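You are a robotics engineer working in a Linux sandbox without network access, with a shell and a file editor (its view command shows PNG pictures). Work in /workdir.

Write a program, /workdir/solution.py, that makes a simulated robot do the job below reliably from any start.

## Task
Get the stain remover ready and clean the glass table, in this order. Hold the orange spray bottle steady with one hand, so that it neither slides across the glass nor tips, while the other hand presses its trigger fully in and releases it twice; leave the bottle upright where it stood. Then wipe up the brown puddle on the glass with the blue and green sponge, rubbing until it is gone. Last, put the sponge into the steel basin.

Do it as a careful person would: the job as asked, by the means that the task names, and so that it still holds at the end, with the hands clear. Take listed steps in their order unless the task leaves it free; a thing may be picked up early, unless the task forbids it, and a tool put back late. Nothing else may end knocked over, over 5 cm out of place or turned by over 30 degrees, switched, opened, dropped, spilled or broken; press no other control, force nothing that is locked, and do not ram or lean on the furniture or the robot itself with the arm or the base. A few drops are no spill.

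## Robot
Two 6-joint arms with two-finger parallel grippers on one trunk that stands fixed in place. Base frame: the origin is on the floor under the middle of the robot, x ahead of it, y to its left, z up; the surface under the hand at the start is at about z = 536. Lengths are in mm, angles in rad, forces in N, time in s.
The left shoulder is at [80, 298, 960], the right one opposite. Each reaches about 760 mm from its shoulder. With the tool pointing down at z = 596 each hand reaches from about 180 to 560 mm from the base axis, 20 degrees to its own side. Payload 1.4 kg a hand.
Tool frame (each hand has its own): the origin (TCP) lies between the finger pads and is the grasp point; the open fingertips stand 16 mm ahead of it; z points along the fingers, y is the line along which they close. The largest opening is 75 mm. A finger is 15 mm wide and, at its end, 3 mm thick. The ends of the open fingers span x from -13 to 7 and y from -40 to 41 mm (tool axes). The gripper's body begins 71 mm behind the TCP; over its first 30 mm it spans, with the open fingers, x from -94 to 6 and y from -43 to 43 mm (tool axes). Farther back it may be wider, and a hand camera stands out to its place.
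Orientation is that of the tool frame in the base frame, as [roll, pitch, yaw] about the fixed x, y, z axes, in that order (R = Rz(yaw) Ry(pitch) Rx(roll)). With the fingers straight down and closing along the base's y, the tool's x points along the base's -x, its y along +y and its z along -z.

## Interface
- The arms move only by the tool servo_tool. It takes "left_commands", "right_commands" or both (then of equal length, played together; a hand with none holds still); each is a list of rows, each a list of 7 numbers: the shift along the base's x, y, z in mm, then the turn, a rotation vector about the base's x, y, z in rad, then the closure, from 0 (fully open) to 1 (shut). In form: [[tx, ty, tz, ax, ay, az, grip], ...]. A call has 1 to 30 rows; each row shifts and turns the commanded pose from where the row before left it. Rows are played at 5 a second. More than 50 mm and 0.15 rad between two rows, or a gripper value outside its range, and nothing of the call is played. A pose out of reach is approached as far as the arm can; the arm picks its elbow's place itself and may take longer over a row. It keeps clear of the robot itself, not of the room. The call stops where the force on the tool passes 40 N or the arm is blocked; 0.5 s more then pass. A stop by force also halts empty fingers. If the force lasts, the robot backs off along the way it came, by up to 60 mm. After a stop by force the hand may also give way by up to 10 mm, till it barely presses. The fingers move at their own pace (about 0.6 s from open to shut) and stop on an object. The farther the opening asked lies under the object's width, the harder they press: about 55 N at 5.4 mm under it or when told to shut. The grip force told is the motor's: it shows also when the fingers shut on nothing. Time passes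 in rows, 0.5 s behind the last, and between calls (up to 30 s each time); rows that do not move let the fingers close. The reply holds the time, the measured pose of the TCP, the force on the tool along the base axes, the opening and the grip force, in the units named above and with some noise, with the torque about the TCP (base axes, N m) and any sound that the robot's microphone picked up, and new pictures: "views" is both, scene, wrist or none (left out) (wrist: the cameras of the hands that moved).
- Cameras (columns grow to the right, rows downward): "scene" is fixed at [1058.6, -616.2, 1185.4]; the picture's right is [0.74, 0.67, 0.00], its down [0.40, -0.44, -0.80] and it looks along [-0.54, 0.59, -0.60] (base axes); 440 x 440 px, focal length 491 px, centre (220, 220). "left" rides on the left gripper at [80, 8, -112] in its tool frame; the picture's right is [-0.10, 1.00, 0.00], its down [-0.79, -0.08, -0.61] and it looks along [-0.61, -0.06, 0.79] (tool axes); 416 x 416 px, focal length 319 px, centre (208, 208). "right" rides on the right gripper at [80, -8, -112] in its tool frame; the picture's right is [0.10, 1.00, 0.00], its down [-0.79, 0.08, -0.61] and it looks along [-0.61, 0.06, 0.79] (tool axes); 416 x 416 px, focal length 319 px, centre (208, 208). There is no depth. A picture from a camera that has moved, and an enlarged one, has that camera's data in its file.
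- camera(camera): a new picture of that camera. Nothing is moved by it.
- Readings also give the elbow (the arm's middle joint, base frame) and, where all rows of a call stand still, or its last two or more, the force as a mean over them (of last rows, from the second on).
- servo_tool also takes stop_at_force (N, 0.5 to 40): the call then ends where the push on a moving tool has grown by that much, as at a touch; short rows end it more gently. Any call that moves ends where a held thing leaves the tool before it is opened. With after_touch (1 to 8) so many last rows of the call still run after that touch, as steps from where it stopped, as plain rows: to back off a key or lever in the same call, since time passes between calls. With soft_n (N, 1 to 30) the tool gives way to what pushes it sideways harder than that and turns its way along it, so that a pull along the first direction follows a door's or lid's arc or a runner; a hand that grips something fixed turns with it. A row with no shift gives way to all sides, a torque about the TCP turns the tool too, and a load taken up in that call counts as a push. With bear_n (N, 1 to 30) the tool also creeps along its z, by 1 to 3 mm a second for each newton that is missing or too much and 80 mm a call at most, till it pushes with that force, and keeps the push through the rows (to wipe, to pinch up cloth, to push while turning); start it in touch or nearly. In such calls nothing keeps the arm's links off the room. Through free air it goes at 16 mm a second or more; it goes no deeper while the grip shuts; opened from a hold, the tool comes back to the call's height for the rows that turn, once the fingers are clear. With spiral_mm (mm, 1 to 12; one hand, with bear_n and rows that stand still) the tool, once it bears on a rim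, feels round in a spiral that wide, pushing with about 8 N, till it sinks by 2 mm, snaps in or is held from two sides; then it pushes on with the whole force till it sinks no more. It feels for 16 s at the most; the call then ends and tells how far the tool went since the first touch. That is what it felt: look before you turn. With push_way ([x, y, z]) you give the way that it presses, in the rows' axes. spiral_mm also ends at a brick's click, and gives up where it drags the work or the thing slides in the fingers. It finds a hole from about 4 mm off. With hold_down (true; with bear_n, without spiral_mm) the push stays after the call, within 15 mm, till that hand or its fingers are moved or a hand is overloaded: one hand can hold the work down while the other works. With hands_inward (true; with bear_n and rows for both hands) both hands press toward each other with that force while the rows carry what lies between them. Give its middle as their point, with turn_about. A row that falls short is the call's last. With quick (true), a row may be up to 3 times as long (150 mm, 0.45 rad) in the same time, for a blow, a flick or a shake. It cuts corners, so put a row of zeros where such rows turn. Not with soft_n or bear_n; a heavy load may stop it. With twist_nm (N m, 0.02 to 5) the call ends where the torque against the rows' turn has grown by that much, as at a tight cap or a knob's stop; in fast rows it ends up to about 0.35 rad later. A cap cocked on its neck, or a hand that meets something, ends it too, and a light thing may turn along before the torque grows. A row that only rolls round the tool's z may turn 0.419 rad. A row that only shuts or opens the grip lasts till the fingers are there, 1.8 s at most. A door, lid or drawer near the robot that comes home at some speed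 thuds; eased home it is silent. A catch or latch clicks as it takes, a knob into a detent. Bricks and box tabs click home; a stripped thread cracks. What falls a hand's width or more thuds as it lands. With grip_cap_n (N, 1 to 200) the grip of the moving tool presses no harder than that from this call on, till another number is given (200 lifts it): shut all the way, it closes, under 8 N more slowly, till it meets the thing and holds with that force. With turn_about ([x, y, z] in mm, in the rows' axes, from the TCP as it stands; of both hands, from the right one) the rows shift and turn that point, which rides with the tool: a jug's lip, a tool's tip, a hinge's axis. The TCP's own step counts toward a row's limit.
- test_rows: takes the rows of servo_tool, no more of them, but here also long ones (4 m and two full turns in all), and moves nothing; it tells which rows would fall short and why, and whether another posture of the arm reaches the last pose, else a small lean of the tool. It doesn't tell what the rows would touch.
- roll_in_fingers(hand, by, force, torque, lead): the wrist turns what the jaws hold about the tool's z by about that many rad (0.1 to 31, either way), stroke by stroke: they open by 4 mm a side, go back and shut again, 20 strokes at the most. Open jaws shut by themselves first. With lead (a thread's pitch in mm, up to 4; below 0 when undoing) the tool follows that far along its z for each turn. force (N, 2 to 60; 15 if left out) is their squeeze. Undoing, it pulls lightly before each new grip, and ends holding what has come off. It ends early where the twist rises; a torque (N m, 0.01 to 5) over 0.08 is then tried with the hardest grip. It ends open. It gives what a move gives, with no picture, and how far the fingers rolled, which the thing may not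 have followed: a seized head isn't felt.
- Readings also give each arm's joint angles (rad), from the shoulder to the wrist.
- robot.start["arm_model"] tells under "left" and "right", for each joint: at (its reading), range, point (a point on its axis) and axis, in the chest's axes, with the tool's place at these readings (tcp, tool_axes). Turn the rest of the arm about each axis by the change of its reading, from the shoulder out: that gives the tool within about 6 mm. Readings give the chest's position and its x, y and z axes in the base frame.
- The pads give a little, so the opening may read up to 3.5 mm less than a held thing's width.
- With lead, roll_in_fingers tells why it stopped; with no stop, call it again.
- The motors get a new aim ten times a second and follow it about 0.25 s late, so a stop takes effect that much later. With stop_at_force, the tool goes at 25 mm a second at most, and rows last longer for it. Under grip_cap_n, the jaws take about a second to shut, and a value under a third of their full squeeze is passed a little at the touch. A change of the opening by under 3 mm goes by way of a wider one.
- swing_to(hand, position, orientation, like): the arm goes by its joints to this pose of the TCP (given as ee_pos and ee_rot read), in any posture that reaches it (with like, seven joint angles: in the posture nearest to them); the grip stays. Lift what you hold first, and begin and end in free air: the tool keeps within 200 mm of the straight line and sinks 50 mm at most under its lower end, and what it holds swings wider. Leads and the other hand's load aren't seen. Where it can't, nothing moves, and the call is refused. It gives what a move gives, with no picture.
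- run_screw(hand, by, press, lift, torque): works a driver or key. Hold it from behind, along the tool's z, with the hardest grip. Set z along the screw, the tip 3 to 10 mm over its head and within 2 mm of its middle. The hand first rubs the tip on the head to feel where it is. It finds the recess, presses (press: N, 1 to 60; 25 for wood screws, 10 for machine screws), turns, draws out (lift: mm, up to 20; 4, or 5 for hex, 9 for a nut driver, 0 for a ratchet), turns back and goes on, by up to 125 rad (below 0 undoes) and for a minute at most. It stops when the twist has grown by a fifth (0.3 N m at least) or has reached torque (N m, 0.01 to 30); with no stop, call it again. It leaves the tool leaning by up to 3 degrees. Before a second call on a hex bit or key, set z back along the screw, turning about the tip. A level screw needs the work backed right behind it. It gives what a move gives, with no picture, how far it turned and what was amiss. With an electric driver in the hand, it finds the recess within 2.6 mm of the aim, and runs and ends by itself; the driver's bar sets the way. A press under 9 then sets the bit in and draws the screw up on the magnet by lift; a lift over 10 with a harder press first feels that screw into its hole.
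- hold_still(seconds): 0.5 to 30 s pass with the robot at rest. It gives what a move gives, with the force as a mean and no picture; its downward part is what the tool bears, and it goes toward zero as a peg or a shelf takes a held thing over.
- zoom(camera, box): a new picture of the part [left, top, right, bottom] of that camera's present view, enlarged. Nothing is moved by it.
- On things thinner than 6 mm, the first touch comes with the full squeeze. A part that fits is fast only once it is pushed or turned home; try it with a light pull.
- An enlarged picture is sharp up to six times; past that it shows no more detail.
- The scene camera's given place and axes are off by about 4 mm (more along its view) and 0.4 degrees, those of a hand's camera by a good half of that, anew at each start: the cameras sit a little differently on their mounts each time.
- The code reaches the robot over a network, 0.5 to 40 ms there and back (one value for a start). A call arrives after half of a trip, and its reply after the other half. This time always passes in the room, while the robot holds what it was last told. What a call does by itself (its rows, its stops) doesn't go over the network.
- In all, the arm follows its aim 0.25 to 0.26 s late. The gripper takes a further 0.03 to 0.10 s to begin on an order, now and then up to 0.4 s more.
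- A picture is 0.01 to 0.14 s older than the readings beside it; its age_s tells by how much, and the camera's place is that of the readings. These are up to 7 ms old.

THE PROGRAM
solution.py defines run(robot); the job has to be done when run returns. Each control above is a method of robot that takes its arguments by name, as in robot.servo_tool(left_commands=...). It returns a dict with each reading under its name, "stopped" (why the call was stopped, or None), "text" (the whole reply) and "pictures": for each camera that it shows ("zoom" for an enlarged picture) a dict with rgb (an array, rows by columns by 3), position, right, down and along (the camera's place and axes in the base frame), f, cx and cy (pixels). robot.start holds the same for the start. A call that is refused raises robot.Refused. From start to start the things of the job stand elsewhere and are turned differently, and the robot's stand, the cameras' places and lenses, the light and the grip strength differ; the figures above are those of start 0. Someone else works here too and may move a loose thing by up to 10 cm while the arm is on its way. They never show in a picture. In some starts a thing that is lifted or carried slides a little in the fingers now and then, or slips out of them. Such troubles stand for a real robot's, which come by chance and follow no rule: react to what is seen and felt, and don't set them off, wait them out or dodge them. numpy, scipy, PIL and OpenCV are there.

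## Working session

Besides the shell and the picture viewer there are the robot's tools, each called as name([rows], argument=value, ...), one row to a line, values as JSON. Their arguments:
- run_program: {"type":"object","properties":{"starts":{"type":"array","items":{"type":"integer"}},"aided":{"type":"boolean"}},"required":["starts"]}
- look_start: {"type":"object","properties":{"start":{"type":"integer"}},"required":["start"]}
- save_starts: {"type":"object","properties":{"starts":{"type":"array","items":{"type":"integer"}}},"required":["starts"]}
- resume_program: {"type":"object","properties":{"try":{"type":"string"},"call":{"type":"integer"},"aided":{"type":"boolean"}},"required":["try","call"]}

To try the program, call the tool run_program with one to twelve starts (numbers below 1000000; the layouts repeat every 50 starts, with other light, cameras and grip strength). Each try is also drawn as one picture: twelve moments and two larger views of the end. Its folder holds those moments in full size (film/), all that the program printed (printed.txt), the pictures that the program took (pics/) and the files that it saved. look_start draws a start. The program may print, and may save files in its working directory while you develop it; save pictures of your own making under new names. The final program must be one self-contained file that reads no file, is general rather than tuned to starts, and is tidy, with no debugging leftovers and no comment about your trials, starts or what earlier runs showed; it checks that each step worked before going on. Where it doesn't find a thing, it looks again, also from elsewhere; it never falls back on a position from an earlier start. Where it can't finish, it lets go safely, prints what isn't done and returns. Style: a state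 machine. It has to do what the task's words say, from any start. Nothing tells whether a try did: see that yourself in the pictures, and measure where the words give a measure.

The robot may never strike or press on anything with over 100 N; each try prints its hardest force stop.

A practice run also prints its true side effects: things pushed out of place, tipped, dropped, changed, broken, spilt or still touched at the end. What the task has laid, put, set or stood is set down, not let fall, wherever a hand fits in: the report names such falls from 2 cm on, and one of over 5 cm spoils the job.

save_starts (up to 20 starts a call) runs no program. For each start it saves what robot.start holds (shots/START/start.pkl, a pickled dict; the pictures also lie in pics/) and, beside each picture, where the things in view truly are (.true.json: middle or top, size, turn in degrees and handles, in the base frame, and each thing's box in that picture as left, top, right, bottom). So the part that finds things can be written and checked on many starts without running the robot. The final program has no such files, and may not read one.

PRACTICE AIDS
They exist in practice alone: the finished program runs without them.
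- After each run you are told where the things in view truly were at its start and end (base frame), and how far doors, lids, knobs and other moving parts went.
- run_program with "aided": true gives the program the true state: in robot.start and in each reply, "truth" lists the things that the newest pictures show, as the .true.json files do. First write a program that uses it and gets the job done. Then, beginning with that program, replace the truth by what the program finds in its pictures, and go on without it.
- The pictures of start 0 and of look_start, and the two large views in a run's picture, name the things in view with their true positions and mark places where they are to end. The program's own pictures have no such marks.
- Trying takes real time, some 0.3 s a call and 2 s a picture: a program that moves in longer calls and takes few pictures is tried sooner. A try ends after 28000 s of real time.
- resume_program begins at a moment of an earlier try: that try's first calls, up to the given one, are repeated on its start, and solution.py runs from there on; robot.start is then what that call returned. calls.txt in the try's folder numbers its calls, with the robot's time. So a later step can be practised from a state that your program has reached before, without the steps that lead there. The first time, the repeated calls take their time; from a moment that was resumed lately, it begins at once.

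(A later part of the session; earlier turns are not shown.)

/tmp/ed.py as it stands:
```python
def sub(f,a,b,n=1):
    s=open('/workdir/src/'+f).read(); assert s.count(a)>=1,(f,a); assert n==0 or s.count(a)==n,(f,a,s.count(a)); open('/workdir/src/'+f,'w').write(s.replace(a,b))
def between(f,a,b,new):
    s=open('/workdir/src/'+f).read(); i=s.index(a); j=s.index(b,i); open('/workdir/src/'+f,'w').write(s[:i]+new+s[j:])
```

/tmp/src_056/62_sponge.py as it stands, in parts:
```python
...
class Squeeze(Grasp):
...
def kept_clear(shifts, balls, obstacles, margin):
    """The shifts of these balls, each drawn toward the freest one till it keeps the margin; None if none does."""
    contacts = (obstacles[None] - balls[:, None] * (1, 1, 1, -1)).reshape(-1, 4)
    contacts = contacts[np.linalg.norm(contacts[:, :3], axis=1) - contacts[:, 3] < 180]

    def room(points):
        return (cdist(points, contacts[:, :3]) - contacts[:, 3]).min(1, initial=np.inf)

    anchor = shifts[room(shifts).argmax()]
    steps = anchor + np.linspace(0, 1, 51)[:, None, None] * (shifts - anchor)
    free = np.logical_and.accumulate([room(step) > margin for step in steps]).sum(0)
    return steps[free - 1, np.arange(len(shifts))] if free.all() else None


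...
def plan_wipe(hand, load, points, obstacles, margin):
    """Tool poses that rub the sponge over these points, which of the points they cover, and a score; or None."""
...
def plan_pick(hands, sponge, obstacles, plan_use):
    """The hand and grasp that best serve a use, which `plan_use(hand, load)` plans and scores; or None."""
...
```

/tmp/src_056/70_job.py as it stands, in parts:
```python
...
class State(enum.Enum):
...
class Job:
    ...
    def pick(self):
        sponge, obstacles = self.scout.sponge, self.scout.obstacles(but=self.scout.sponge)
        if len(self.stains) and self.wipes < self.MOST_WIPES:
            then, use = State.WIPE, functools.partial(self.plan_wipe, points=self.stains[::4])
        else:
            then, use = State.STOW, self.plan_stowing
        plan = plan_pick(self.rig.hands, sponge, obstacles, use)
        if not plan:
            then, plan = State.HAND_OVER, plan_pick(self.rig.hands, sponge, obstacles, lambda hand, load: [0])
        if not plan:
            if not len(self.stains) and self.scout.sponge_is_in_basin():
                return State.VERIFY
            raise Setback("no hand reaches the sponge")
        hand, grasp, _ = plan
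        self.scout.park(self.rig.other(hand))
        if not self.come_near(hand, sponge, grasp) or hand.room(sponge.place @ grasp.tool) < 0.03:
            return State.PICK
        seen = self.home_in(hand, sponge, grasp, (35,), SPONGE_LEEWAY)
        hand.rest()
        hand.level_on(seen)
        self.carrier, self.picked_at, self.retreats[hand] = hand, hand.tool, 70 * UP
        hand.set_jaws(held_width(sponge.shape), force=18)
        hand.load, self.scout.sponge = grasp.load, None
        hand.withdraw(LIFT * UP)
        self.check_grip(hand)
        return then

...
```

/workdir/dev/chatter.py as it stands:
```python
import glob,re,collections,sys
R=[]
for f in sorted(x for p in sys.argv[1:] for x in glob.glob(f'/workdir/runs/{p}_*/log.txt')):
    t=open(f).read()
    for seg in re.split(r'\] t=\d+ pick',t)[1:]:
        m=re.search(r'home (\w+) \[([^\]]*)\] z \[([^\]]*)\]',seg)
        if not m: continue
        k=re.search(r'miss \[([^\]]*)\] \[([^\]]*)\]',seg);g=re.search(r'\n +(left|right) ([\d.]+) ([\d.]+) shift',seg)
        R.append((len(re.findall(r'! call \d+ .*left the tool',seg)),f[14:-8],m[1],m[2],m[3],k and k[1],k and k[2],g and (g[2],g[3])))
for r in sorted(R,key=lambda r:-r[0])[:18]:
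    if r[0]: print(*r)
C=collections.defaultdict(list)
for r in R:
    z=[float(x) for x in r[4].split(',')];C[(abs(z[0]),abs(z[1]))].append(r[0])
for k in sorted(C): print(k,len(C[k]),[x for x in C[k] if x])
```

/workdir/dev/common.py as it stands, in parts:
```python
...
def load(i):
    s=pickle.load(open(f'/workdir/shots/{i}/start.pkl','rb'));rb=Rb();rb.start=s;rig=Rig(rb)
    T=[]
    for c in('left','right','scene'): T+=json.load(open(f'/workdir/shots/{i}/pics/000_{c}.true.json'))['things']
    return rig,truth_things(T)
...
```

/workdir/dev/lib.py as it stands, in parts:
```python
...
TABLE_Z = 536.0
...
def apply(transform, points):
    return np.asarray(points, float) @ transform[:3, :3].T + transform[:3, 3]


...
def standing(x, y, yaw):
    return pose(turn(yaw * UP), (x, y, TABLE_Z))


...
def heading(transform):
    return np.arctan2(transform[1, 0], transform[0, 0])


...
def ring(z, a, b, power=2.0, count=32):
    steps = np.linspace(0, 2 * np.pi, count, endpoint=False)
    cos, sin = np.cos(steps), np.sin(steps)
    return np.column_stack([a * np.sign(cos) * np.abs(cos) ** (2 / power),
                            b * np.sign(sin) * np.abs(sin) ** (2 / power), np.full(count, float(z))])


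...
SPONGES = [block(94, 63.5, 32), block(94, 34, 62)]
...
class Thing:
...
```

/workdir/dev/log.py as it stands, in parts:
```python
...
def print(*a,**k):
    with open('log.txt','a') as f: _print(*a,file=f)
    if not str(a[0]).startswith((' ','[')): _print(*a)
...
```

run_program(starts=[124,125,126,127,128,129,153,157,160,165,167,169])

```text
start 124: the program ran to its end; ended at 268 s after 160 calls; force stops 0; side effects: none; picture: runs/057_start124/film.png
truly, at the start (base frame, mm): small spray bottle middle [449.0, -118.0, 648.0], turned -81.0 degrees; small spray bottle trigger middle [444.0, -88.0, 716.0], turned to -0.0 degrees (shut 0.0, open 20.0); sponge middle [540.0, 151.0, 552.0]; steel basin middle [659.0, -270.0, 575.0], turned -125.0 degrees
truly, at the end (base frame, mm): small spray bottle middle [448.0, -118.0, 648.0], turned -82.0 degrees; small spray bottle trigger middle [443.0, -88.0, 716.0], turned to -0.0 degrees (shut 0.0, open 20.0); sponge middle [647.0, -281.0, 556.0]; steel basin middle [659.0, -270.0, 575.0], turned -125.0 degrees
truly, parts that move: small spray bottle trigger turns from 0 (shut) to 20 (open) degrees: -0 at the start, -0 to 20 on the way, -0 at the end
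The job is done.

start 125: the program ran to its end; ended at 262 s after 147 calls; force stops 0; side effects: none; picture: runs/057_start125/film.png
truly, at the start (base frame, mm): small spray bottle middle [641.0, 29.0, 648.0], turned 131.0 degrees; small spray bottle trigger middle [660.0, 6.0, 716.0], turned to -0.0 degrees (shut 0.0, open 20.0); sponge middle [572.0, 240.0, 552.0]; steel basin middle [526.0, -212.0, 575.0], turned 99.0 degrees
truly, at the end (base frame, mm): small spray bottle middle [640.0, 27.0, 648.0], turned 129.0 degrees; small spray bottle trigger middle [659.0, 3.0, 716.0], turned to -0.0 degrees (shut 0.0, open 20.0); sponge middle [527.0, -217.0, 556.0]; steel basin middle [526.0, -212.0, 575.0], turned 99.0 degrees
truly, parts that move: small spray bottle trigger turns from 0 (shut) to 20 (open) degrees: -0 at the start, -0 to 20 on the way, -0 at the end
The job is done.

start 126: the program ran to its end; ended at 1266 s after 766 calls; force stops 0; side effects: none; picture: runs/057_start126/film.png
truly, at the start (base frame, mm): small spray bottle middle [475.0, 151.0, 648.0], turned 129.0 degrees; small spray bottle trigger middle [494.0, 127.0, 716.0], turned to -0.0 degrees (shut 0.0, open 20.0); sponge middle [443.0, 357.0, 552.0]; steel basin middle [629.0, -226.0, 575.0], turned 16.0 degrees
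truly, at the end (base frame, mm): small spray bottle middle [473.0, 149.0, 648.0], turned 129.0 degrees; small spray bottle trigger middle [492.0, 126.0, 716.0], turned to -0.0 degrees (shut 0.0, open 20.0); sponge middle [424.0, -30.0, 552.0]; steel basin middle [629.0, -226.0, 575.0], turned 16.0 degrees
truly, parts that move: small spray bottle trigger turns from 0 (shut) to 20 (open) degrees: -0 at the start, -0 to 20 on the way, -0 at the end
Not done: the puddle is not gone; the sponge is not in the basin.

start 127: the program ran to its end; ended at 283 s after 148 calls; force stops 0; side effects: none; picture: runs/057_start127/film.png
truly, at the start (base frame, mm): small spray bottle middle [403.0, -105.0, 648.0], turned 112.0 degrees; small spray bottle trigger middle [414.0, -133.0, 716.0], turned to -0.0 degrees (shut 0.0, open 20.0); sponge middle [481.0, 198.0, 552.0]; steel basin middle [587.0, -387.0, 575.0], turned -136.0 degrees
truly, at the end (base frame, mm): small spray bottle middle [402.0, -106.0, 648.0], turned 111.0 degrees; small spray bottle trigger middle [413.0, -134.0, 716.0], turned to -0.0 degrees (shut 0.0, open 20.0); sponge middle [572.0, -375.0, 556.0]; steel basin middle [587.0, -387.0, 575.0], turned -136.0 degrees
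truly, parts that move: small spray bottle trigger turns from 0 (shut) to 20 (open) degrees: -0 at the start, -0 to 20 on the way, -0 at the end
The job is done.

start 128: the program ran to its end; ended at 287 s after 170 calls; force stops 0; side effects: none; picture: runs/057_start128/film.png
truly, at the start (base frame, mm): small spray bottle middle [554.0, 194.0, 648.0], turned -54.0 degrees; small spray bottle trigger middle [536.0, 219.0, 716.0], turned to -0.0 degrees (shut 0.0, open 20.0); sponge middle [573.0, 322.0, 552.0]; steel basin middle [551.0, -226.0, 575.0], turned 146.0 degrees
truly, at the end (base frame, mm): small spray bottle middle [555.0, 192.0, 648.0], turned -54.0 degrees; small spray bottle trigger middle [537.0, 217.0, 716.0], turned to -0.0 degrees (shut 0.0, open 20.0); sponge middle [551.0, -223.0, 556.0]; steel basin middle [551.0, -226.0, 575.0], turned 146.0 degrees
truly, parts that move: small spray bottle trigger turns from 0 (shut) to 20 (open) degrees: -0 at the start, -0 to 20 on the way, -0 at the end
The job is done.

start 129: the program ran to its end; ended at 290 s after 186 calls; force stops 0; side effects: none; picture: runs/057_start129/film.png
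truly, at the start (base frame, mm): small spray bottle middle [580.0, -32.0, 648.0], turned -27.0 degrees; small spray bottle trigger middle [553.0, -19.0, 716.0], turned to -0.0 degrees (shut 0.0, open 20.0); sponge middle [506.0, 186.0, 552.0]; steel basin middle [465.0, -240.0, 575.0], turned 178.0 degrees
truly, at the end (base frame, mm): small spray bottle middle [583.0, -30.0, 648.0], turned -28.0 degrees; small spray bottle trigger middle [556.0, -15.0, 716.0], turned to -0.0 degrees (shut 0.0, open 20.0); sponge middle [466.0, -235.0, 556.0]; steel basin middle [465.0, -240.0, 575.0], turned 178.0 degrees
truly, parts that move: small spray bottle trigger turns from 0 (shut) to 20 (open) degrees: -0 at the start, -0 to 20 on the way, -0 at the end
The job is done.

start 153: the program ran to its end; ended at 281 s after 152 calls; force stops 0; side effects: none; picture: runs/057_start153/film.png
truly, at the start (base frame, mm): small spray bottle middle [479.0, -30.0, 648.0], turned 169.0 degrees; small spray bottle trigger middle [509.0, -36.0, 716.0], turned to -0.0 degrees (shut 0.0, open 20.0); sponge middle [553.0, 191.0, 552.0]; steel basin middle [530.0, -336.0, 575.0], turned -67.0 degrees
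truly, at the end (base frame, mm): small spray bottle middle [481.0, -32.0, 648.0], turned 169.0 degrees; small spray bottle trigger middle [512.0, -37.0, 716.0], turned to -0.0 degrees (shut 0.0, open 20.0); sponge middle [527.0, -328.0, 556.0]; steel basin middle [530.0, -336.0, 575.0], turned -67.0 degrees
truly, parts that move: small spray bottle trigger turns from 0 (shut) to 20 (open) degrees: -0 at the start, -0 to 20 on the way, -0 at the end
The job is done.

start 157: the program ran to its end; ended at 252 s after 157 calls; force stops 0; side effects: none; picture: runs/057_start157/film.png
truly, at the start (base frame, mm): small spray bottle middle [518.0, -47.0, 648.0], turned -125.0 degrees; small spray bottle trigger middle [536.0, -22.0, 716.0], turned to -0.0 degrees (shut 0.0, open 20.0); sponge middle [531.0, 223.0, 552.0]; steel basin middle [658.0, -276.0, 575.0], turned 48.0 degrees
truly, at the end (base frame, mm): small spray bottle middle [519.0, -48.0, 648.0], turned -125.0 degrees; small spray bottle trigger middle [536.0, -23.0, 716.0], turned to -0.0 degrees (shut 0.0, open 20.0); sponge middle [645.0, -267.0, 556.0]; steel basin middle [658.0, -276.0, 575.0], turned 48.0 degrees
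truly, parts that move: small spray bottle trigger turns from 0 (shut) to 20 (open) degrees: -0 at the start, -0 to 20 on the way, -0 at the end
The job is done.

start 160: the program ran to its end; ended at 277 s after 173 calls; force stops 0; side effects: none; picture: runs/057_start160/film.png
truly, at the start (base frame, mm): small spray bottle middle [459.0, 33.0, 648.0], turned -138.0 degrees; small spray bottle trigger middle [482.0, 53.0, 716.0], turned to -0.0 degrees (shut 0.0, open 20.0); sponge middle [560.0, 197.0, 552.0]; steel basin middle [619.0, -243.0, 575.0], turned 119.0 degrees
truly, at the end (base frame, mm): small spray bottle middle [462.0, 25.0, 648.0], turned -138.0 degrees; small spray bottle trigger middle [485.0, 46.0, 716.0], turned to -0.0 degrees (shut 0.0, open 20.0); sponge middle [605.0, -234.0, 556.0]; steel basin middle [619.0, -243.0, 575.0], turned 119.0 degrees
truly, parts that move: small spray bottle trigger turns from 0 (shut) to 20 (open) degrees: -0 at the start, -0 to 20 on the way, -0 at the end
The job is done.

start 165: the program ran to its end; ended at 279 s after 152 calls; force stops 0; side effects: none; picture: runs/057_start165/film.png
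truly, at the start (base frame, mm): small spray bottle middle [364.0, -34.0, 648.0], turned 53.0 degrees; small spray bottle trigger middle [346.0, -58.0, 716.0], turned to -0.0 degrees (shut 0.0, open 20.0); sponge middle [369.0, 293.0, 552.0]; steel basin middle [517.0, -347.0, 575.0], turned -26.0 degrees
truly, at the end (base frame, mm): small spray bottle middle [362.0, -36.0, 648.0], turned 54.0 degrees; small spray bottle trigger middle [344.0, -61.0, 716.0], turned to -0.0 degrees (shut 0.0, open 20.0); sponge middle [513.0, -331.0, 556.0]; steel basin middle [517.0, -347.0, 575.0], turned -26.0 degrees
truly, parts that move: small spray bottle trigger turns from 0 (shut) to 20 (open) degrees: -0 at the start, -0 to 20 on the way, -0 at the end
The job is done.

start 167: the program ran to its end; ended at 279 s after 172 calls; force stops 0; side effects: none; picture: runs/057_start167/film.png
truly, at the start (base frame, mm): small spray bottle middle [541.0, 5.0, 648.0], turned -124.0 degrees; small spray bottle trigger middle [559.0, 30.0, 716.0], turned to -0.0 degrees (shut 0.0, open 20.0); sponge middle [508.0, 403.0, 552.0]; steel basin middle [632.0, -209.0, 575.0], turned -54.0 degrees
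truly, at the end (base frame, mm): small spray bottle middle [543.0, 6.0, 648.0], turned -124.0 degrees; small spray bottle trigger middle [560.0, 31.0, 716.0], turned to -0.0 degrees (shut 0.0, open 20.0); sponge middle [635.0, -198.0, 556.0]; steel basin middle [632.0, -209.0, 575.0], turned -54.0 degrees
truly, parts that move: small spray bottle trigger turns from 0 (shut) to 20 (open) degrees: -0 at the start, -0 to 20 on the way, -0 at the end
The job is done.

start 169: the program ran to its end; ended at 272 s after 171 calls; force stops 0; side effects: none; picture: runs/057_start169/film.png
truly, at the start (base frame, mm): small spray bottle middle [472.0, -128.0, 648.0], turned 38.0 degrees; small spray bottle trigger middle [448.0, -146.0, 716.0], turned to -0.0 degrees (shut 0.0, open 20.0); sponge middle [423.0, 320.0, 552.0]; steel basin middle [713.0, -282.0, 575.0], turned 147.0 degrees
truly, at the end (base frame, mm): small spray bottle middle [471.0, -128.0, 648.0], turned 37.0 degrees; small spray bottle trigger middle [446.0, -147.0, 716.0], turned to -0.0 degrees (shut 0.0, open 20.0); sponge middle [689.0, -289.0, 556.0]; steel basin middle [713.0, -282.0, 575.0], turned 147.0 degrees
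truly, parts that move: small spray bottle trigger turns from 0 (shut) to 20 (open) degrees: -0 at the start, -0 to 20 on the way, -0 at the end
The job is done.
```

```bash
cd /workdir; sed -n '/find_puddle/,$p' runs/057_start126/log.txt | grep -v " see \| fit \| rim \|miss" | cut -c1-200 | head -120
```

```text
[72] t=102 find_puddle
     lookout for 2889 points
     lookout for 2239 points
    stains 5888 [380.2 115.1 536. ]
[84] t=119 pick
     home left [-6.   0.  22.4] z [0.5, 0.0, -0.87]  room0.80 gap539
    left 37.6 7.1 shift[ 6.4 -4.2  5.8] twist[ 0.1 -5.4  1.4]
[100] t=148 wipe
     wipe plan 1472 covered 0.99 rows 72
   ! call 109 stopped in row 25 (left hand): the held thing left the tool; the commanded pose is now the measured one
   ! call 110 stopped in row 27 (left hand): the held thing left the tool; the commanded pose is now the measured one
    left 37.8 7.2 shift[ 6.4 -4.2  5.8] twist[ 0.1 -5.4  1.4]
[112] t=179 hand_over
     set down at [450. -60. 552.] tip 0 gap 88
[123] t=225 inspect
     lookout for 1996 points
    stains 128 [419.4 114.1 536. ]
[129] t=233 pick
     home right [-4.  0. 21.] z [0.0, 0.0, -1.0]  room0.30 gap301
    right 38.9 8.5 shift[ 11.9 -14.7  -4.3] twist[-2.4  2.7  1.7]
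[145] t=255 hand_over
     set down at [400. -10. 552.] tip 0 gap 90
[157] t=283 inspect
     lookout for 1996 points
    stains 184 [420.3 113.3 536. ]
[163] t=292 pick
     home right [ 4.  0. 21.] z [0.0, 0.0, -1.0]  room0.39 gap271
    right 38.0 10.0 shift[  7.6 -17.   -3.8] twist[-3.6 -0.9  2. ]
[178] t=313 hand_over
     set down at [400. -10. 552.] tip 0 gap 95
[189] t=339 inspect
     lookout for 1996 points
    stains 180 [422.  113.2 536. ]
[195] t=347 pick
     home right [ 4.  0. 21.] z [0.0, 0.0, -1.0]  room0.33 gap273
    right 38.9 9.0 shift[  3.9 -12.7  -6.9] twist[-5.2  0.6  1.7]
[210] t=370 hand_over
     set down at [425. -35. 552.] tip 0 gap 60
[221] t=392 inspect
     lookout for 1996 points
    stains 132 [419.9 113.8 536. ]
[227] t=399 pick
     home right [ 4.  0. 21.] z [0.0, 0.0, -1.0]  room0.43 gap296
    right 37.9 9.2 shift[  2.5 -10.2  -6.5] twist[-5.1  0.9  1.5]
[244] t=422 hand_over
     set down at [425. -35. 552.] tip 0 gap 60
[255] t=444 inspect
     lookout for 1996 points
    stains 152 [420.  113.2 536. ]
[261] t=454 pick
     home right [-4.  0. 21.] z [0.0, 0.0, -1.0]  room0.55 gap252
    right 37.9 9.2 shift[  9.4 -15.2  -3. ] twist[-2.3  1.8  1.7]
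[277] t=475 hand_over
     set down at [425. -35. 552.] tip 0 gap 60
[289] t=506 inspect
     lookout for 1996 points
    stains 152 [422.3 113.1 536. ]
[295] t=514 pick
     home right [-4.  0. 21.] z [0.0, 0.0, -1.0]  room0.56 gap250
    right 39.0 8.8 shift[ 11.2 -17.3  -2.8] twist[-2.4  1.8  1.4]
[310] t=536 hand_over
     set down at [425. -35. 552.] tip 0 gap 60
[322] t=566 inspect
     lookout for 1996 points
    stains 140 [419.5 113.8 536. ]
[328] t=573 pick
     home right [-4.  0. 21.] z [0.0, 0.0, -1.0]  room0.57 gap250
    right 38.7 9.2 shift[ 11.7 -16.9  -2.6] twist[-2.5  1.8  1.7]
[343] t=592 hand_over
     set down at [425. -35. 552.] tip 0 gap 60
[355] t=621 inspect
     lookout for 1996 points
    stains 160 [420.1 112.7 536. ]
[361] t=630 pick
     home right [-4.  0. 21.] z [0.0, 0.0, -1.0]  room0.60 gap247
    right 37.9 9.3 shift[ 12.  -16.9  -3.1] twist[-2.4  1.8  1.6]
[378] t=651 hand_over
     set down at [425. -35. 552.] tip 0 gap 60
[390] t=683 inspect
     lookout for 1996 points
    stains 160 [422. 113. 536.]
[396] t=691 pick
     home right [ 4.  0. 21.] z [0.0, 0.0, -1.0]  room0.41 gap293
    right 38.5 8.6 shift[  3.3 -11.3  -6.5] twist[-5.2  0.7  1.7]
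[412] t=716 hand_over
     set down at [425. -35. 552.] tip 0 gap 60
[423] t=738 inspect
     lookout for 1996 points
    stains 128 [419.3 114.2 536. ]
[429] t=746 pick
     home right [ 4.  0. 21.] z [0.0, 0.0, -1.0]  room0.44 gap296
    right 38.6 9.2 shift[ 1.7 -9.2 -6.2] twist[-5.2  0.8  1.7]
[445] t=769 hand_over
     set down at [425. -35. 552.] tip 0 gap 60
[456] t=788 inspect
     lookout for 1996 points
    stains 148 [420.1 113.  536. ]
[462] t=798 pick
     home right [-4.  0. 21.] z [0.0, 0.0, -1.0]  room0.54 gap254
    right 37.9 9.4 shift[  8.5 -15.1  -2.8] twist[-2.3  1.8  1.5]
[478] t=819 hand_over
     set down at [425. -35. 552.] tip 0 gap 60
[490] t=849 inspect
     lookout for 1996 points
    stains 152 [422.2 113.4 536. ]
[496] t=857 pick
     home right [ 4.  0. 21.] z [0.0, 0.0, -1.0]  room0.42 gap296
    right 38.1 8.9 shift[  3.1 -12.1  -6.3] twist[-5.2  0.7  1.8]
[511] t=878 hand_over
     set down at [425. -35. 552.] tip 0 gap 60
[522] t=901 inspect
     lookout for 1996 points
    stains 136 [419.7 114.3 536. ]
[528] t=908 pick
     home right [ 4.  0. 21.] z [0.0, 0.0, -1.0]  room0.44 gap295
    right 39.1 8.6 shift[  1.8 -10.   -6.5] twist[-5.2  0.8  1.6]
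[544] t=930 hand_over
     set down at [425. -35. 552.] tip 0 gap 60
[555] t=948 inspect
     lookout for 1996 points
```

View /workdir/runs/057_start126/film.png

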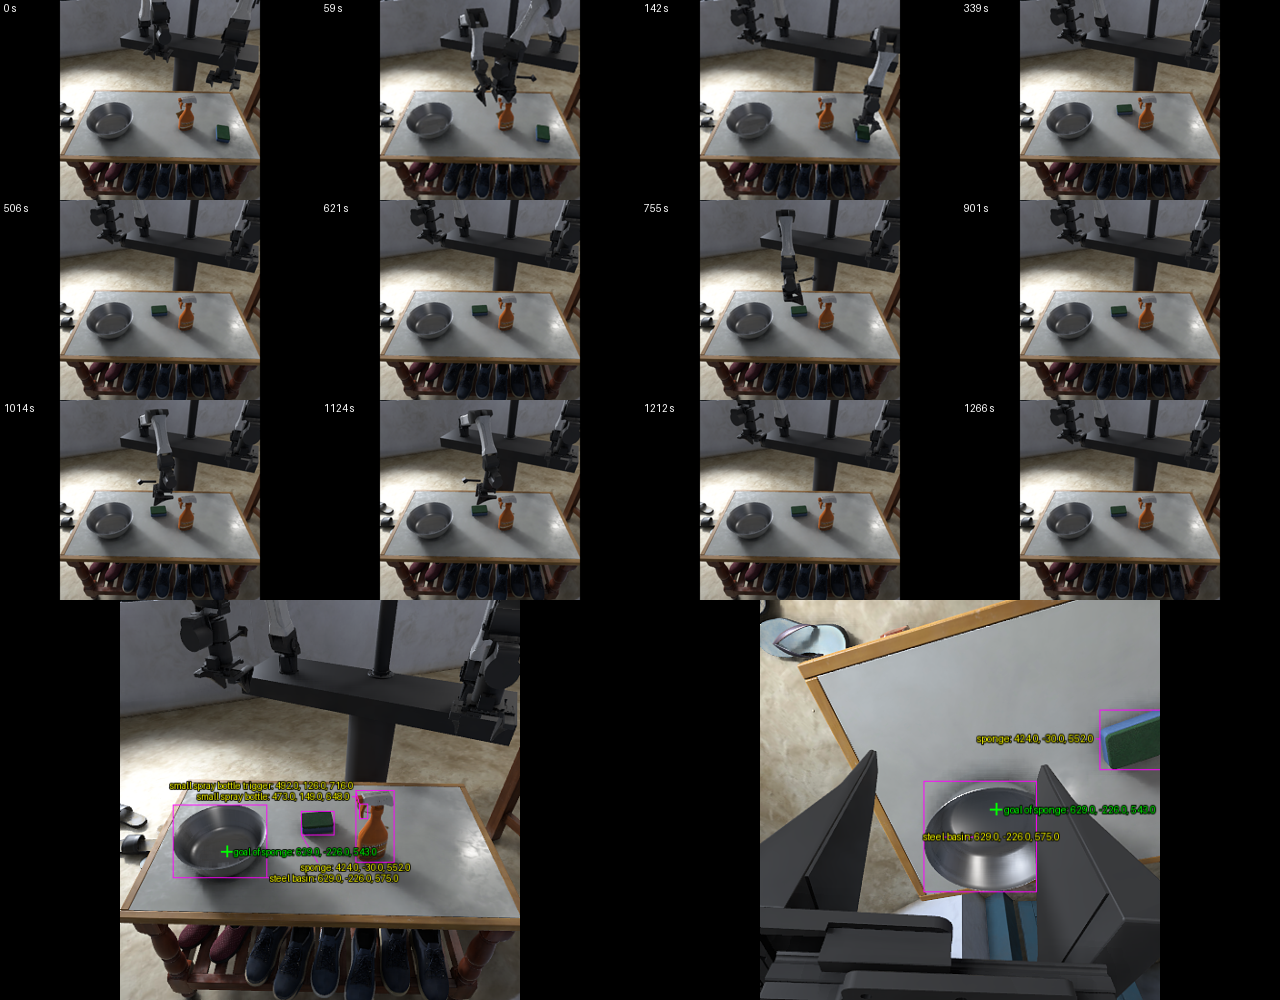

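```bash
cd /workdir; sed -n '72,86p;122,130p' runs/057_start126/calls.txt | cut -c1-110; ls runs/057_start126/pics | grep png | sed -n '20,75p' | tr '\n' ' '; sed -n '/find_puddle/,/pick/p;' runs/057_start126/log.txt | cut -c1-200; grep -A5 -m1 "inspect" runs/057_start126/log.txt | cut -c1-200
```

```text
72 102.2 s servo_tool
73 102.2 s camera
74 102.4 s zoom
75 104.4 s test_rows
76 107.3 s servo_tool
77 107.4 s camera
78 107.8 s test_rows
79 110.8 s servo_tool
80 112.9 s test_rows
81 115.6 s servo_tool
82 115.6 s camera
83 116.1 s test_rows
84 118.8 s servo_tool
85 130.3 s test_rows
86 134.4 s servo_tool
122 225.0 s camera
123 225.2 s zoom
124 226.2 s zoom
125 228.3 s test_rows
126 230.3 s servo_tool
127 230.3 s camera
128 230.8 s test_rows
129 232.7 s servo_tool
130 236.4 s test_rows
033_left.png 036_left.png 038_left.png 041_right.png 046_right.png 050_right.png 053_right.png 057_right.png 062_right.png 067_right.png 079_left.png 086_scene.png 087_zoom.png 090_right.png 097_right.png 103_scene.png 104_zoom.png 105_left.png 108_left.png 110_left.png 113_left.png 118_scene.png 119_zoom.png 120_zoom.png 121_zoom.png 144_scene.png 145_zoom.png 146_zoom.png 149_left.png 155_scene.png 156_zoom.png 157_right.png 160_right.png 162_right.png 165_right.png 181_scene.png 182_zoom.png 183_zoom.png 186_left.png 192_scene.png 193_zoom.png 194_right.png 197_right.png 199_right.png 201_right.png 215_scene.png 216_zoom.png 217_zoom.png 220_left.png 226_scene.png 227_zoom.png 228_right.png 231_right.png 233_right.png 235_right.png 249_scene.png [72] t=102 find_puddle
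     lookout for 2889 points
     [77] see right orange [0.82, 0.82] c0.73 d[ 14.5  -8.4 -18. ] r[-0.1 -0.6 -3.3] rel[  86.7 -268.2  318.7] sh[ 17.1  -8.3 -20.4] tw[-4.6  0.6 -0.5]
     lookout for 2239 points
     [82] see right orange [0.81, 0.82] c0.71 d[ 2.8 -1.  -3.2] r[-1.  -0.7 -1. ] rel[ 167.  -429.6  299.2] sh[17.6 -9.3 -1.1] tw[-4.5  1.1  2.8]
    stains 5888 [380.2 115.1 536. ]
[84] t=119 pick
[123] t=225 inspect
     lookout for 1996 points
     [127] see left orange [0.85, 0.85] c0.81 d[ 8.8  0.2 12.6] r[ 0.6 -1.1 -0.2] rel[-216.1 -128.7  290.1] sh[ 6.4 -4.2  5.8] tw[ 0.1 -5.4  1.4]
    stains 128 [419.4 114.1 536. ]
[129] t=233 pick
     [133] fit blue-green 32 scene [446.1 -78.3] 0.95
```

```bash
cd /workdir/runs/057_start126/pics; python3 - <<'E'
from PIL import Image
import numpy as np
fs=['087_zoom','090_right','097_right','146_zoom','149_left','186_left']
im=Image.new('RGB',(3*560,2*560))
for i,f in enumerate(fs):
    a=np.array(Image.open(f+'.png').convert('RGB'))/255.
    im.paste(Image.fromarray((a**.8*255).astype('uint8')).resize((560,560),Image.LANCZOS),(i%3*560,i//3*560))
im.save('/workdir/dev/a.png')
E
```

```text
(no output)
```

View /workdir/dev/a.png

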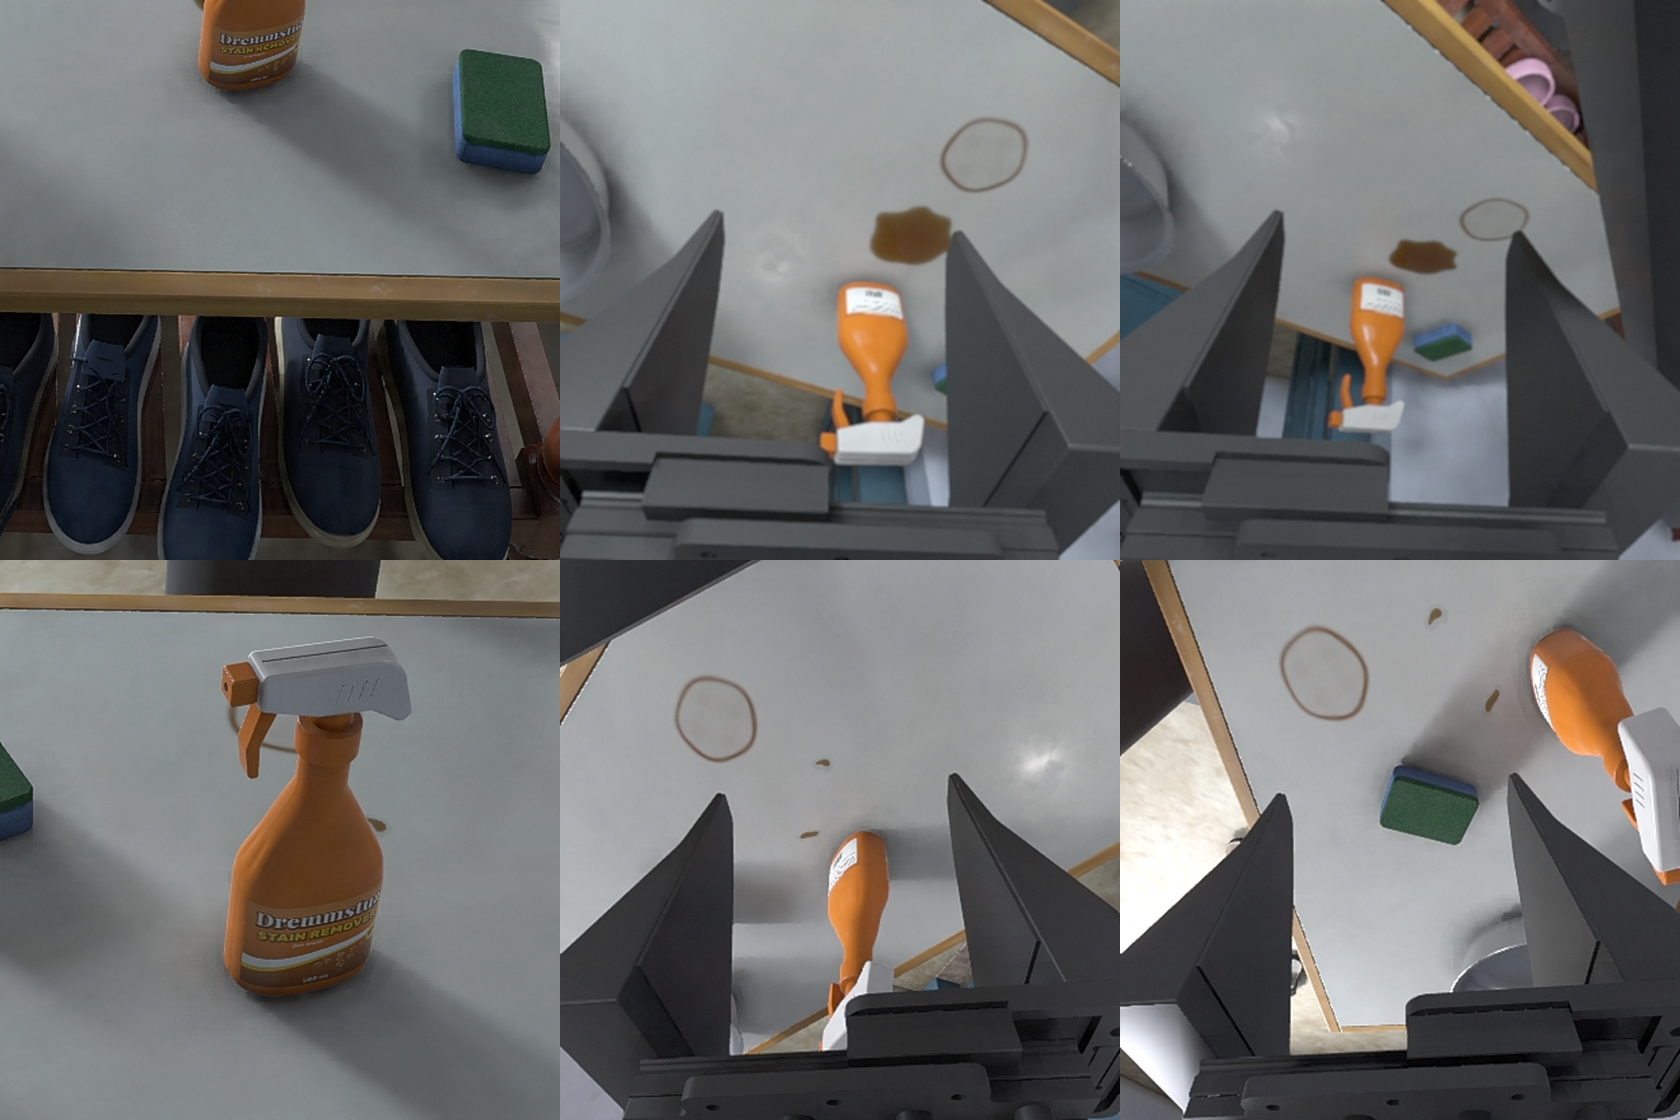

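```bash
cd /workdir; grep -m2 "^    bottle" runs/057_start126/log.txt; cd dev; cat > twipe2.py <<'E'
from common import *
import sys
rig,T=load(26)
obs=np.vstack([T['bottle'].balls,T['basin'].balls]);B=T['bottle'].place
print(B[:2,3],np.degrees(heading(B)))
sp=Thing(SPONGES[0],standing(446,-78,0.3))
def blob(c,r=4): return np.array([(c[0]+x,c[1]+y,TABLE_Z) for x in range(-r,r+1,2) for y in range(-r,r+1,2)],float)
cases={'two':np.vstack([blob((403,150)),blob((436,78))])}
for d in(25,35,45,60):
    for a in (0,1):
        p=apply(B,[(0,26+d,0),(0,-26-d,0),(41+d,0,0),(-41-d,0,0)]);p=p[np.argsort(p[:,0])[a]]
        cases[f'one{d}_{a}']=blob(p)
for n,pts in cases.items():
    out=[]
    for margin in(20,16,12,10):
        t=time.time()
        pl=plan_pick(rig.hands,sp,obs,lambda h,l:plan_wipe(h,l,pts[::4],obs,margin))
        if pl: w=plan_wipe(pl[0],pl[1].load,pts,obs,margin)
        out.append(f"{pl[0].name} {w[1].mean():.2f} n{len(w[0])} {time.time()-t:.0f}s" if pl and w else None)
    print(n,pts.mean(0)[:2],out)
E
cat ../src/[0-9]* > lib.py; python3 twipe2.py
cd ..; PYTHONPATH=/tmp python3 - <<'E'
from ed import sub, between
sub('62_sponge.py','''    """The shifts of these balls, each drawn toward the freest one till it keeps the margin; None if none does."""''','''    """The shifts of these balls, each drawn toward the freest spot near them till it keeps the margin; or None."""''')
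sub('62_sponge.py','''    anchor = shifts[room(shifts).argmax()]
''','''    spots = np.vstack([shifts, shifts.mean(0) + ring(0, 60, 60)])
    anchor = spots[room(spots).argmax()]
''')
E
cd dev; cat ../src/[0-9]* > lib.py; python3 twipe2.py
```

```text
[470. 156.] -50.99999999999999
two [420. 114.] ['left 0.62 n36 3s', 'left 0.60 n36 3s', 'left 0.88 n36 3s', 'left 0.98 n36 3s']
one25_0 [428. 208.] [None, 'left 0.00 n20 2s', 'left 0.04 n20 2s', 'left 0.72 n20 2s']
one25_1 [430. 124.] [None, None, None, None]
one35_0 [422. 216.] ['left 0.16 n20 2s', 'left 0.92 n20 2s', 'left 1.00 n20 2s', 'left 1.00 n20 2s']
one35_1 [422. 118.] [None, 'left 0.00 n20 2s', 'left 0.04 n20 2s', 'left 0.72 n20 2s']
one45_0 [415. 112.] ['left 0.68 n20 2s', 'left 1.00 n20 2s', 'left 1.00 n20 2s', 'left 1.00 n20 2s']
one45_1 [416. 223.] ['left 1.00 n20 2s', 'left 1.00 n20 2s', 'left 1.00 n20 2s', 'left 1.00 n20 2s']
one60_0 [403. 102.] ['right 1.00 n20 2s', 'right 1.00 n20 2s', 'right 1.00 n20 2s', 'right 1.00 n20 2s']
one60_1 [406. 235.] ['left 1.00 n20 2s', 'left 1.00 n20 2s', 'left 1.00 n20 2s', 'left 1.00 n20 2s']
[470. 156.] -50.99999999999999
two [420. 114.] ['right 1.00 n44 4s', 'right 1.00 n44 4s', 'right 1.00 n44 4s', 'right 1.00 n44 4s']
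one25_0 [428. 208.] ['left 0.60 n20 2s', 'left 1.00 n20 2s', 'left 1.00 n20 2s', 'left 1.00 n20 2s']
one25_1 [430. 124.] ['right 0.40 n20 2s', 'right 0.96 n20 2s', 'right 1.00 n20 3s', 'right 1.00 n20 2s']
one35_0 [422. 216.] ['left 1.00 n20 3s', 'left 1.00 n20 3s', 'left 1.00 n20 2s', 'left 1.00 n20 2s']
one35_1 [422. 118.] ['right 1.00 n20 2s', 'right 1.00 n20 2s', 'right 1.00 n20 2s', 'right 1.00 n20 3s']
one45_0 [415. 112.] ['right 1.00 n20 3s', 'right 1.00 n20 3s', 'right 1.00 n20 2s', 'right 1.00 n20 2s']
one45_1 [416. 223.] ['left 1.00 n20 2s', 'left 1.00 n20 3s', 'left 1.00 n20 3s', 'left 1.00 n20 2s']
one60_0 [403. 102.] ['right 1.00 n20 3s', 'right 1.00 n20 3s', 'right 1.00 n20 3s', 'right 1.00 n20 2s']
one60_1 [406. 235.] ['left 1.00 n20 2s', 'left 1.00 n20 2s', 'left 1.00 n20 2s', 'left 1.00 n20 2s']
```

```bash
cd /workdir; PYTHONPATH=/tmp python3 - <<'E'
from ed import sub, between
sub('70_job.py','''        if not plan:
            then, plan = State.HAND_OVER,''','''        if not plan:
            self.wipes += then is State.WIPE
            then, plan = State.HAND_OVER,''')
E
sed -n '/def pick/,/def hand_over/p' src/70*; ./build.sh src/[0-9]* dev/log.py; grep -c "wipe$" runs/057*/log.txt; grep -h "wipe plan" runs/057*/log.txt | tr '\n' ';'; python3 dev/chatter.py 057 | tail -15
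```

```text
    def pick(self):
        sponge, obstacles = self.scout.sponge, self.scout.obstacles(but=self.scout.sponge)
        if len(self.stains) and self.wipes < self.MOST_WIPES:
            then, use = State.WIPE, functools.partial(self.plan_wipe, points=self.stains[::4])
        else:
            then, use = State.STOW, self.plan_stowing
        plan = plan_pick(self.rig.hands, sponge, obstacles, use)
        if not plan:
            self.wipes += then is State.WIPE
            then, plan = State.HAND_OVER, plan_pick(self.rig.hands, sponge, obstacles, lambda hand, load: [0])
        if not plan:
            if not len(self.stains) and self.scout.sponge_is_in_basin():
                return State.VERIFY
            raise Setback("no hand reaches the sponge")
        hand, grasp, _ = plan
        self.scout.park(self.rig.other(hand))
        if not self.come_near(hand, sponge, grasp) or hand.room(sponge.place @ grasp.tool) < 0.03:
            return State.PICK
        seen = self.home_in(hand, sponge, grasp, (35,), SPONGE_LEEWAY)
        hand.rest()
        hand.level_on(seen)
        self.carrier, self.picked_at, self.retreats[hand] = hand, hand.tool, 70 * UP
        hand.set_jaws(held_width(sponge.shape), force=18)
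        hand.load, self.scout.sponge = grasp.load, None
        hand.withdraw(LIFT * UP)
        self.check_grip(hand)
        return then

    def wipe(self):
        hand, points = self.carrier, self.stains
        self.scout.glance()
        depth = min(7 + 3 * self.wipes, 14)
        for _ in range(3):
            plan = self.plan_wipe(hand, hand.load, points) if len(points) else None
            if not plan or not plan[1].any():
                break
            tools, covered, _ = plan
            hand.travel(raised(tools[0], LIFT), self.scout.obstacles())
            hand.glide(raised(tools[0], 8))
            hand.glide(raised(tools[0], -depth), 4, touching=True)
            hand.follow([hand.joints_for(raised(tool, -depth)) for tool in tools], touching=True)
            hand.glide(raised(tools[-1], LIFT))
            self.check_grip(hand)
            points = points[~covered]
        self.wipes, self.rubbed = self.wipes + 1, True
        return State.HAND_OVER

    def hand_over(self):
runs/057_start124/log.txt:1
runs/057_start125/log.txt:1
runs/057_start126/log.txt:1
runs/057_start127/log.txt:1
runs/057_start128/log.txt:1
runs/057_start129/log.txt:1
runs/057_start153/log.txt:1
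runs/057_start157/log.txt:1
runs/057_start160/log.txt:1
runs/057_start165/log.txt:1
runs/057_start167/log.txt:1
runs/057_start169/log.txt:1
     wipe plan 1669 covered 1.0 rows 88;     wipe plan 1693 covered 1.0 rows 96;     wipe plan 1472 covered 0.99 rows 72;     wipe plan 1744 covered 1.0 rows 88;     wipe plan 1638 covered 1.0 rows 96;     wipe plan 1645 covered 1.0 rows 88;     wipe plan 1572 covered 1.0 rows 88;     wipe plan 1608 covered 1.0 rows 88;     wipe plan 1553 covered 1.0 rows 88;     wipe plan 1569 covered 1.0 rows 96;     wipe plan 1560 covered 1.0 rows 88;     wipe plan 1607 covered 1.0 rows 88;4 057_start167 left -4.  0. 21. 0.0, 0.0, -1.0  1.3 -0.9 -0.3 -0.2  0.3  0.1 ('38.1', '7.3')
2 057_start126 left -6.   0.  22.4 0.5, 0.0, -0.87 -1.6 -1.2 -0.2  0.  -0.3 -0.3 ('37.6', '7.1')
(0.0, 0.0) 25 [4]
(0.0, 0.14) 1 []
(0.17, 0.0) 5 []
(0.17, 0.14) 1 []
(0.34, 0.0) 4 []
(0.5, 0.0) 5 [2]
(0.64, 0.0) 1 []
```

run_program(starts=[126,176,226,151,168,171,174,177])

```text
start 126: the program ran to its end; ended at 247 s after 167 calls; force stops 0; side effects: none; picture: runs/058_start126/film.png
truly, at the start (base frame, mm): small spray bottle middle [475.0, 151.0, 648.0], turned 129.0 degrees; small spray bottle trigger middle [494.0, 127.0, 716.0], turned to -0.0 degrees (shut 0.0, open 20.0); sponge middle [443.0, 357.0, 552.0]; steel basin middle [629.0, -226.0, 575.0], turned 16.0 degrees
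truly, at the end (base frame, mm): small spray bottle middle [474.0, 149.0, 648.0], turned 129.0 degrees; small spray bottle trigger middle [493.0, 125.0, 716.0], turned to -0.0 degrees (shut 0.0, open 20.0); sponge middle [616.0, -220.0, 556.0]; steel basin middle [629.0, -226.0, 575.0], turned 16.0 degrees
truly, parts that move: small spray bottle trigger turns from 0 (shut) to 20 (open) degrees: -0 at the start, -0 to 20 on the way, -0 at the end
The job is done.

start 176: the program ran to its end; ended at 354 s after 242 calls; force stops 1, the hardest at 43 N; side effects: none; picture: runs/058_start176/film.png
truly, at the start (base frame, mm): small spray bottle middle [475.0, 150.0, 648.0], turned 129.0 degrees; small spray bottle trigger middle [494.0, 127.0, 716.0], turned to -0.0 degrees (shut 0.0, open 20.0); sponge middle [443.0, 357.0, 552.0]; steel basin middle [629.0, -226.0, 575.0], turned 16.0 degrees
truly, at the end (base frame, mm): small spray bottle middle [473.0, 150.0, 648.0], turned 129.0 degrees; small spray bottle trigger middle [492.0, 126.0, 716.0], turned to -0.0 degrees (shut 0.0, open 20.0); sponge middle [607.0, -215.0, 556.0]; steel basin middle [629.0, -226.0, 575.0], turned 16.0 degrees
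truly, parts that move: small spray bottle trigger turns from 0 (shut) to 20 (open) degrees: -0 at the start, -0 to 20 on the way, -0 at the end
Setback while wiping: the left arm stopped in row 5 (left hand): the force on the tool passed its limit at 43 N (the readings are from after the stop); the commanded pose is now the measured one
The job is done.

start 226: the program ran to its end; ended at 316 s after 209 calls; force stops 0; side effects: none; picture: runs/058_start226/film.png
truly, at the start (base frame, mm): small spray bottle middle [475.0, 150.0, 648.0], turned 129.0 degrees; small spray bottle trigger middle [494.0, 127.0, 716.0], turned to -0.0 degrees (shut 0.0, open 20.0); sponge middle [443.0, 357.0, 552.0]; steel basin middle [629.0, -226.0, 575.0], turned 16.0 degrees
truly, at the end (base frame, mm): small spray bottle middle [475.0, 150.0, 648.0], turned 129.0 degrees; small spray bottle trigger middle [494.0, 126.0, 716.0], turned to -0.0 degrees (shut 0.0, open 20.0); sponge middle [606.0, -219.0, 556.0]; steel basin middle [629.0, -226.0, 575.0], turned 16.0 degrees
truly, parts that move: small spray bottle trigger turns from 0 (shut) to 20 (open) degrees: -0 at the start, -0 to 20 on the way, -0 at the end
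The job is done.

start 151: the program ran to its end; ended at 232 s after 140 calls; force stops 0; side effects: none; picture: runs/058_start151/film.png
truly, at the start (base frame, mm): small spray bottle middle [434.0, -18.0, 648.0], turned 135.0 degrees; small spray bottle trigger middle [456.0, -40.0, 716.0], turned to -0.0 degrees (shut 0.0, open 20.0); sponge middle [524.0, 149.0, 552.0]; steel basin middle [487.0, -317.0, 575.0], turned -162.0 degrees
truly, at the end (base frame, mm): small spray bottle middle [430.0, -18.0, 648.0], turned 136.0 degrees; small spray bottle trigger middle [452.0, -39.0, 716.0], turned to -0.0 degrees (shut 0.0, open 20.0); sponge middle [484.0, -312.0, 556.0]; steel basin middle [487.0, -317.0, 575.0], turned -162.0 degrees
truly, parts that move: small spray bottle trigger turns from 0 (shut) to 20 (open) degrees: -0 at the start, -0 to 20 on the way, -0 at the end
The job is done.

start 168: the program ran to its end; ended at 240 s after 152 calls; force stops 0; side effects: none; picture: runs/058_start168/film.png
truly, at the start (base frame, mm): small spray bottle middle [444.0, -39.0, 648.0], turned 78.0 degrees; small spray bottle trigger middle [438.0, -69.0, 716.0], turned to -0.0 degrees (shut 0.0, open 20.0); sponge middle [508.0, 146.0, 552.0]; steel basin middle [494.0, -320.0, 575.0], turned 72.0 degrees
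truly, at the end (base frame, mm): small spray bottle middle [437.0, -42.0, 648.0], turned 77.0 degrees; small spray bottle trigger middle [430.0, -72.0, 716.0], turned to -0.0 degrees (shut 0.0, open 20.0); sponge middle [493.0, -308.0, 556.0]; steel basin middle [494.0, -320.0, 575.0], turned 72.0 degrees
truly, parts that move: small spray bottle trigger turns from 0 (shut) to 20 (open) degrees: -0 at the start, -0 to 20 on the way, -0 at the end
The job is done.

start 171: the program ran to its end; ended at 255 s after 196 calls; force stops 0; side effects: none; picture: runs/058_start171/film.png
truly, at the start (base frame, mm): small spray bottle middle [410.0, -121.0, 648.0], turned 152.0 degrees; small spray bottle trigger middle [437.0, -135.0, 716.0], turned to -0.0 degrees (shut 0.0, open 20.0); sponge middle [626.0, 228.0, 552.0]; steel basin middle [676.0, -208.0, 575.0], turned 2.0 degrees
truly, at the end (base frame, mm): small spray bottle middle [410.0, -119.0, 648.0], turned 152.0 degrees; small spray bottle trigger middle [437.0, -133.0, 716.0], turned to -0.0 degrees (shut 0.0, open 20.0); sponge middle [671.0, -223.0, 556.0]; steel basin middle [676.0, -208.0, 575.0], turned 2.0 degrees
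truly, parts that move: small spray bottle trigger turns from 0 (shut) to 20 (open) degrees: -0 at the start, -0 to 20 on the way, -0 at the end
Setback while picking up the sponge: the right hand does not see the blue-green thing where it was
The job is done.

start 174: the program ran to its end; ended at 257 s after 178 calls; force stops 0; side effects: none; picture: runs/058_start174/film.png
truly, at the start (base frame, mm): small spray bottle middle [449.0, -118.0, 648.0], turned -81.0 degrees; small spray bottle trigger middle [444.0, -88.0, 716.0], turned to -0.0 degrees (shut 0.0, open 20.0); sponge middle [540.0, 151.0, 552.0]; steel basin middle [659.0, -270.0, 575.0], turned -125.0 degrees
truly, at the end (base frame, mm): small spray bottle middle [444.0, -121.0, 648.0], turned -80.0 degrees; small spray bottle trigger middle [439.0, -91.0, 716.0], turned to -0.0 degrees (shut 0.0, open 20.0); sponge middle [650.0, -279.0, 556.0]; steel basin middle [659.0, -270.0, 575.0], turned -125.0 degrees
truly, parts that move: small spray bottle trigger turns from 0 (shut) to 20 (open) degrees: -0 at the start, -0 to 20 on the way, -0 at the end
Setback while taking hold of the bottle: the right hand does not see the orange thing where it was
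The job is done.

start 177: the program ran to its end; ended at 239 s after 158 calls; force stops 0; side effects: none; picture: runs/058_start177/film.png
truly, at the start (base frame, mm): small spray bottle middle [403.0, -105.0, 648.0], turned 112.0 degrees; small spray bottle trigger middle [414.0, -133.0, 716.0], turned to -0.0 degrees (shut 0.0, open 20.0); sponge middle [481.0, 198.0, 552.0]; steel basin middle [587.0, -387.0, 575.0], turned -136.0 degrees
truly, at the end (base frame, mm): small spray bottle middle [402.0, -102.0, 648.0], turned 111.0 degrees; small spray bottle trigger middle [413.0, -130.0, 716.0], turned to -0.0 degrees (shut 0.0, open 20.0); sponge middle [578.0, -370.0, 556.0]; steel basin middle [587.0, -387.0, 575.0], turned -136.0 degrees
truly, parts that move: small spray bottle trigger turns from 0 (shut) to 20 (open) degrees: -0 at the start, -0 to 20 on the way, -0 at the end
The job is done.
```

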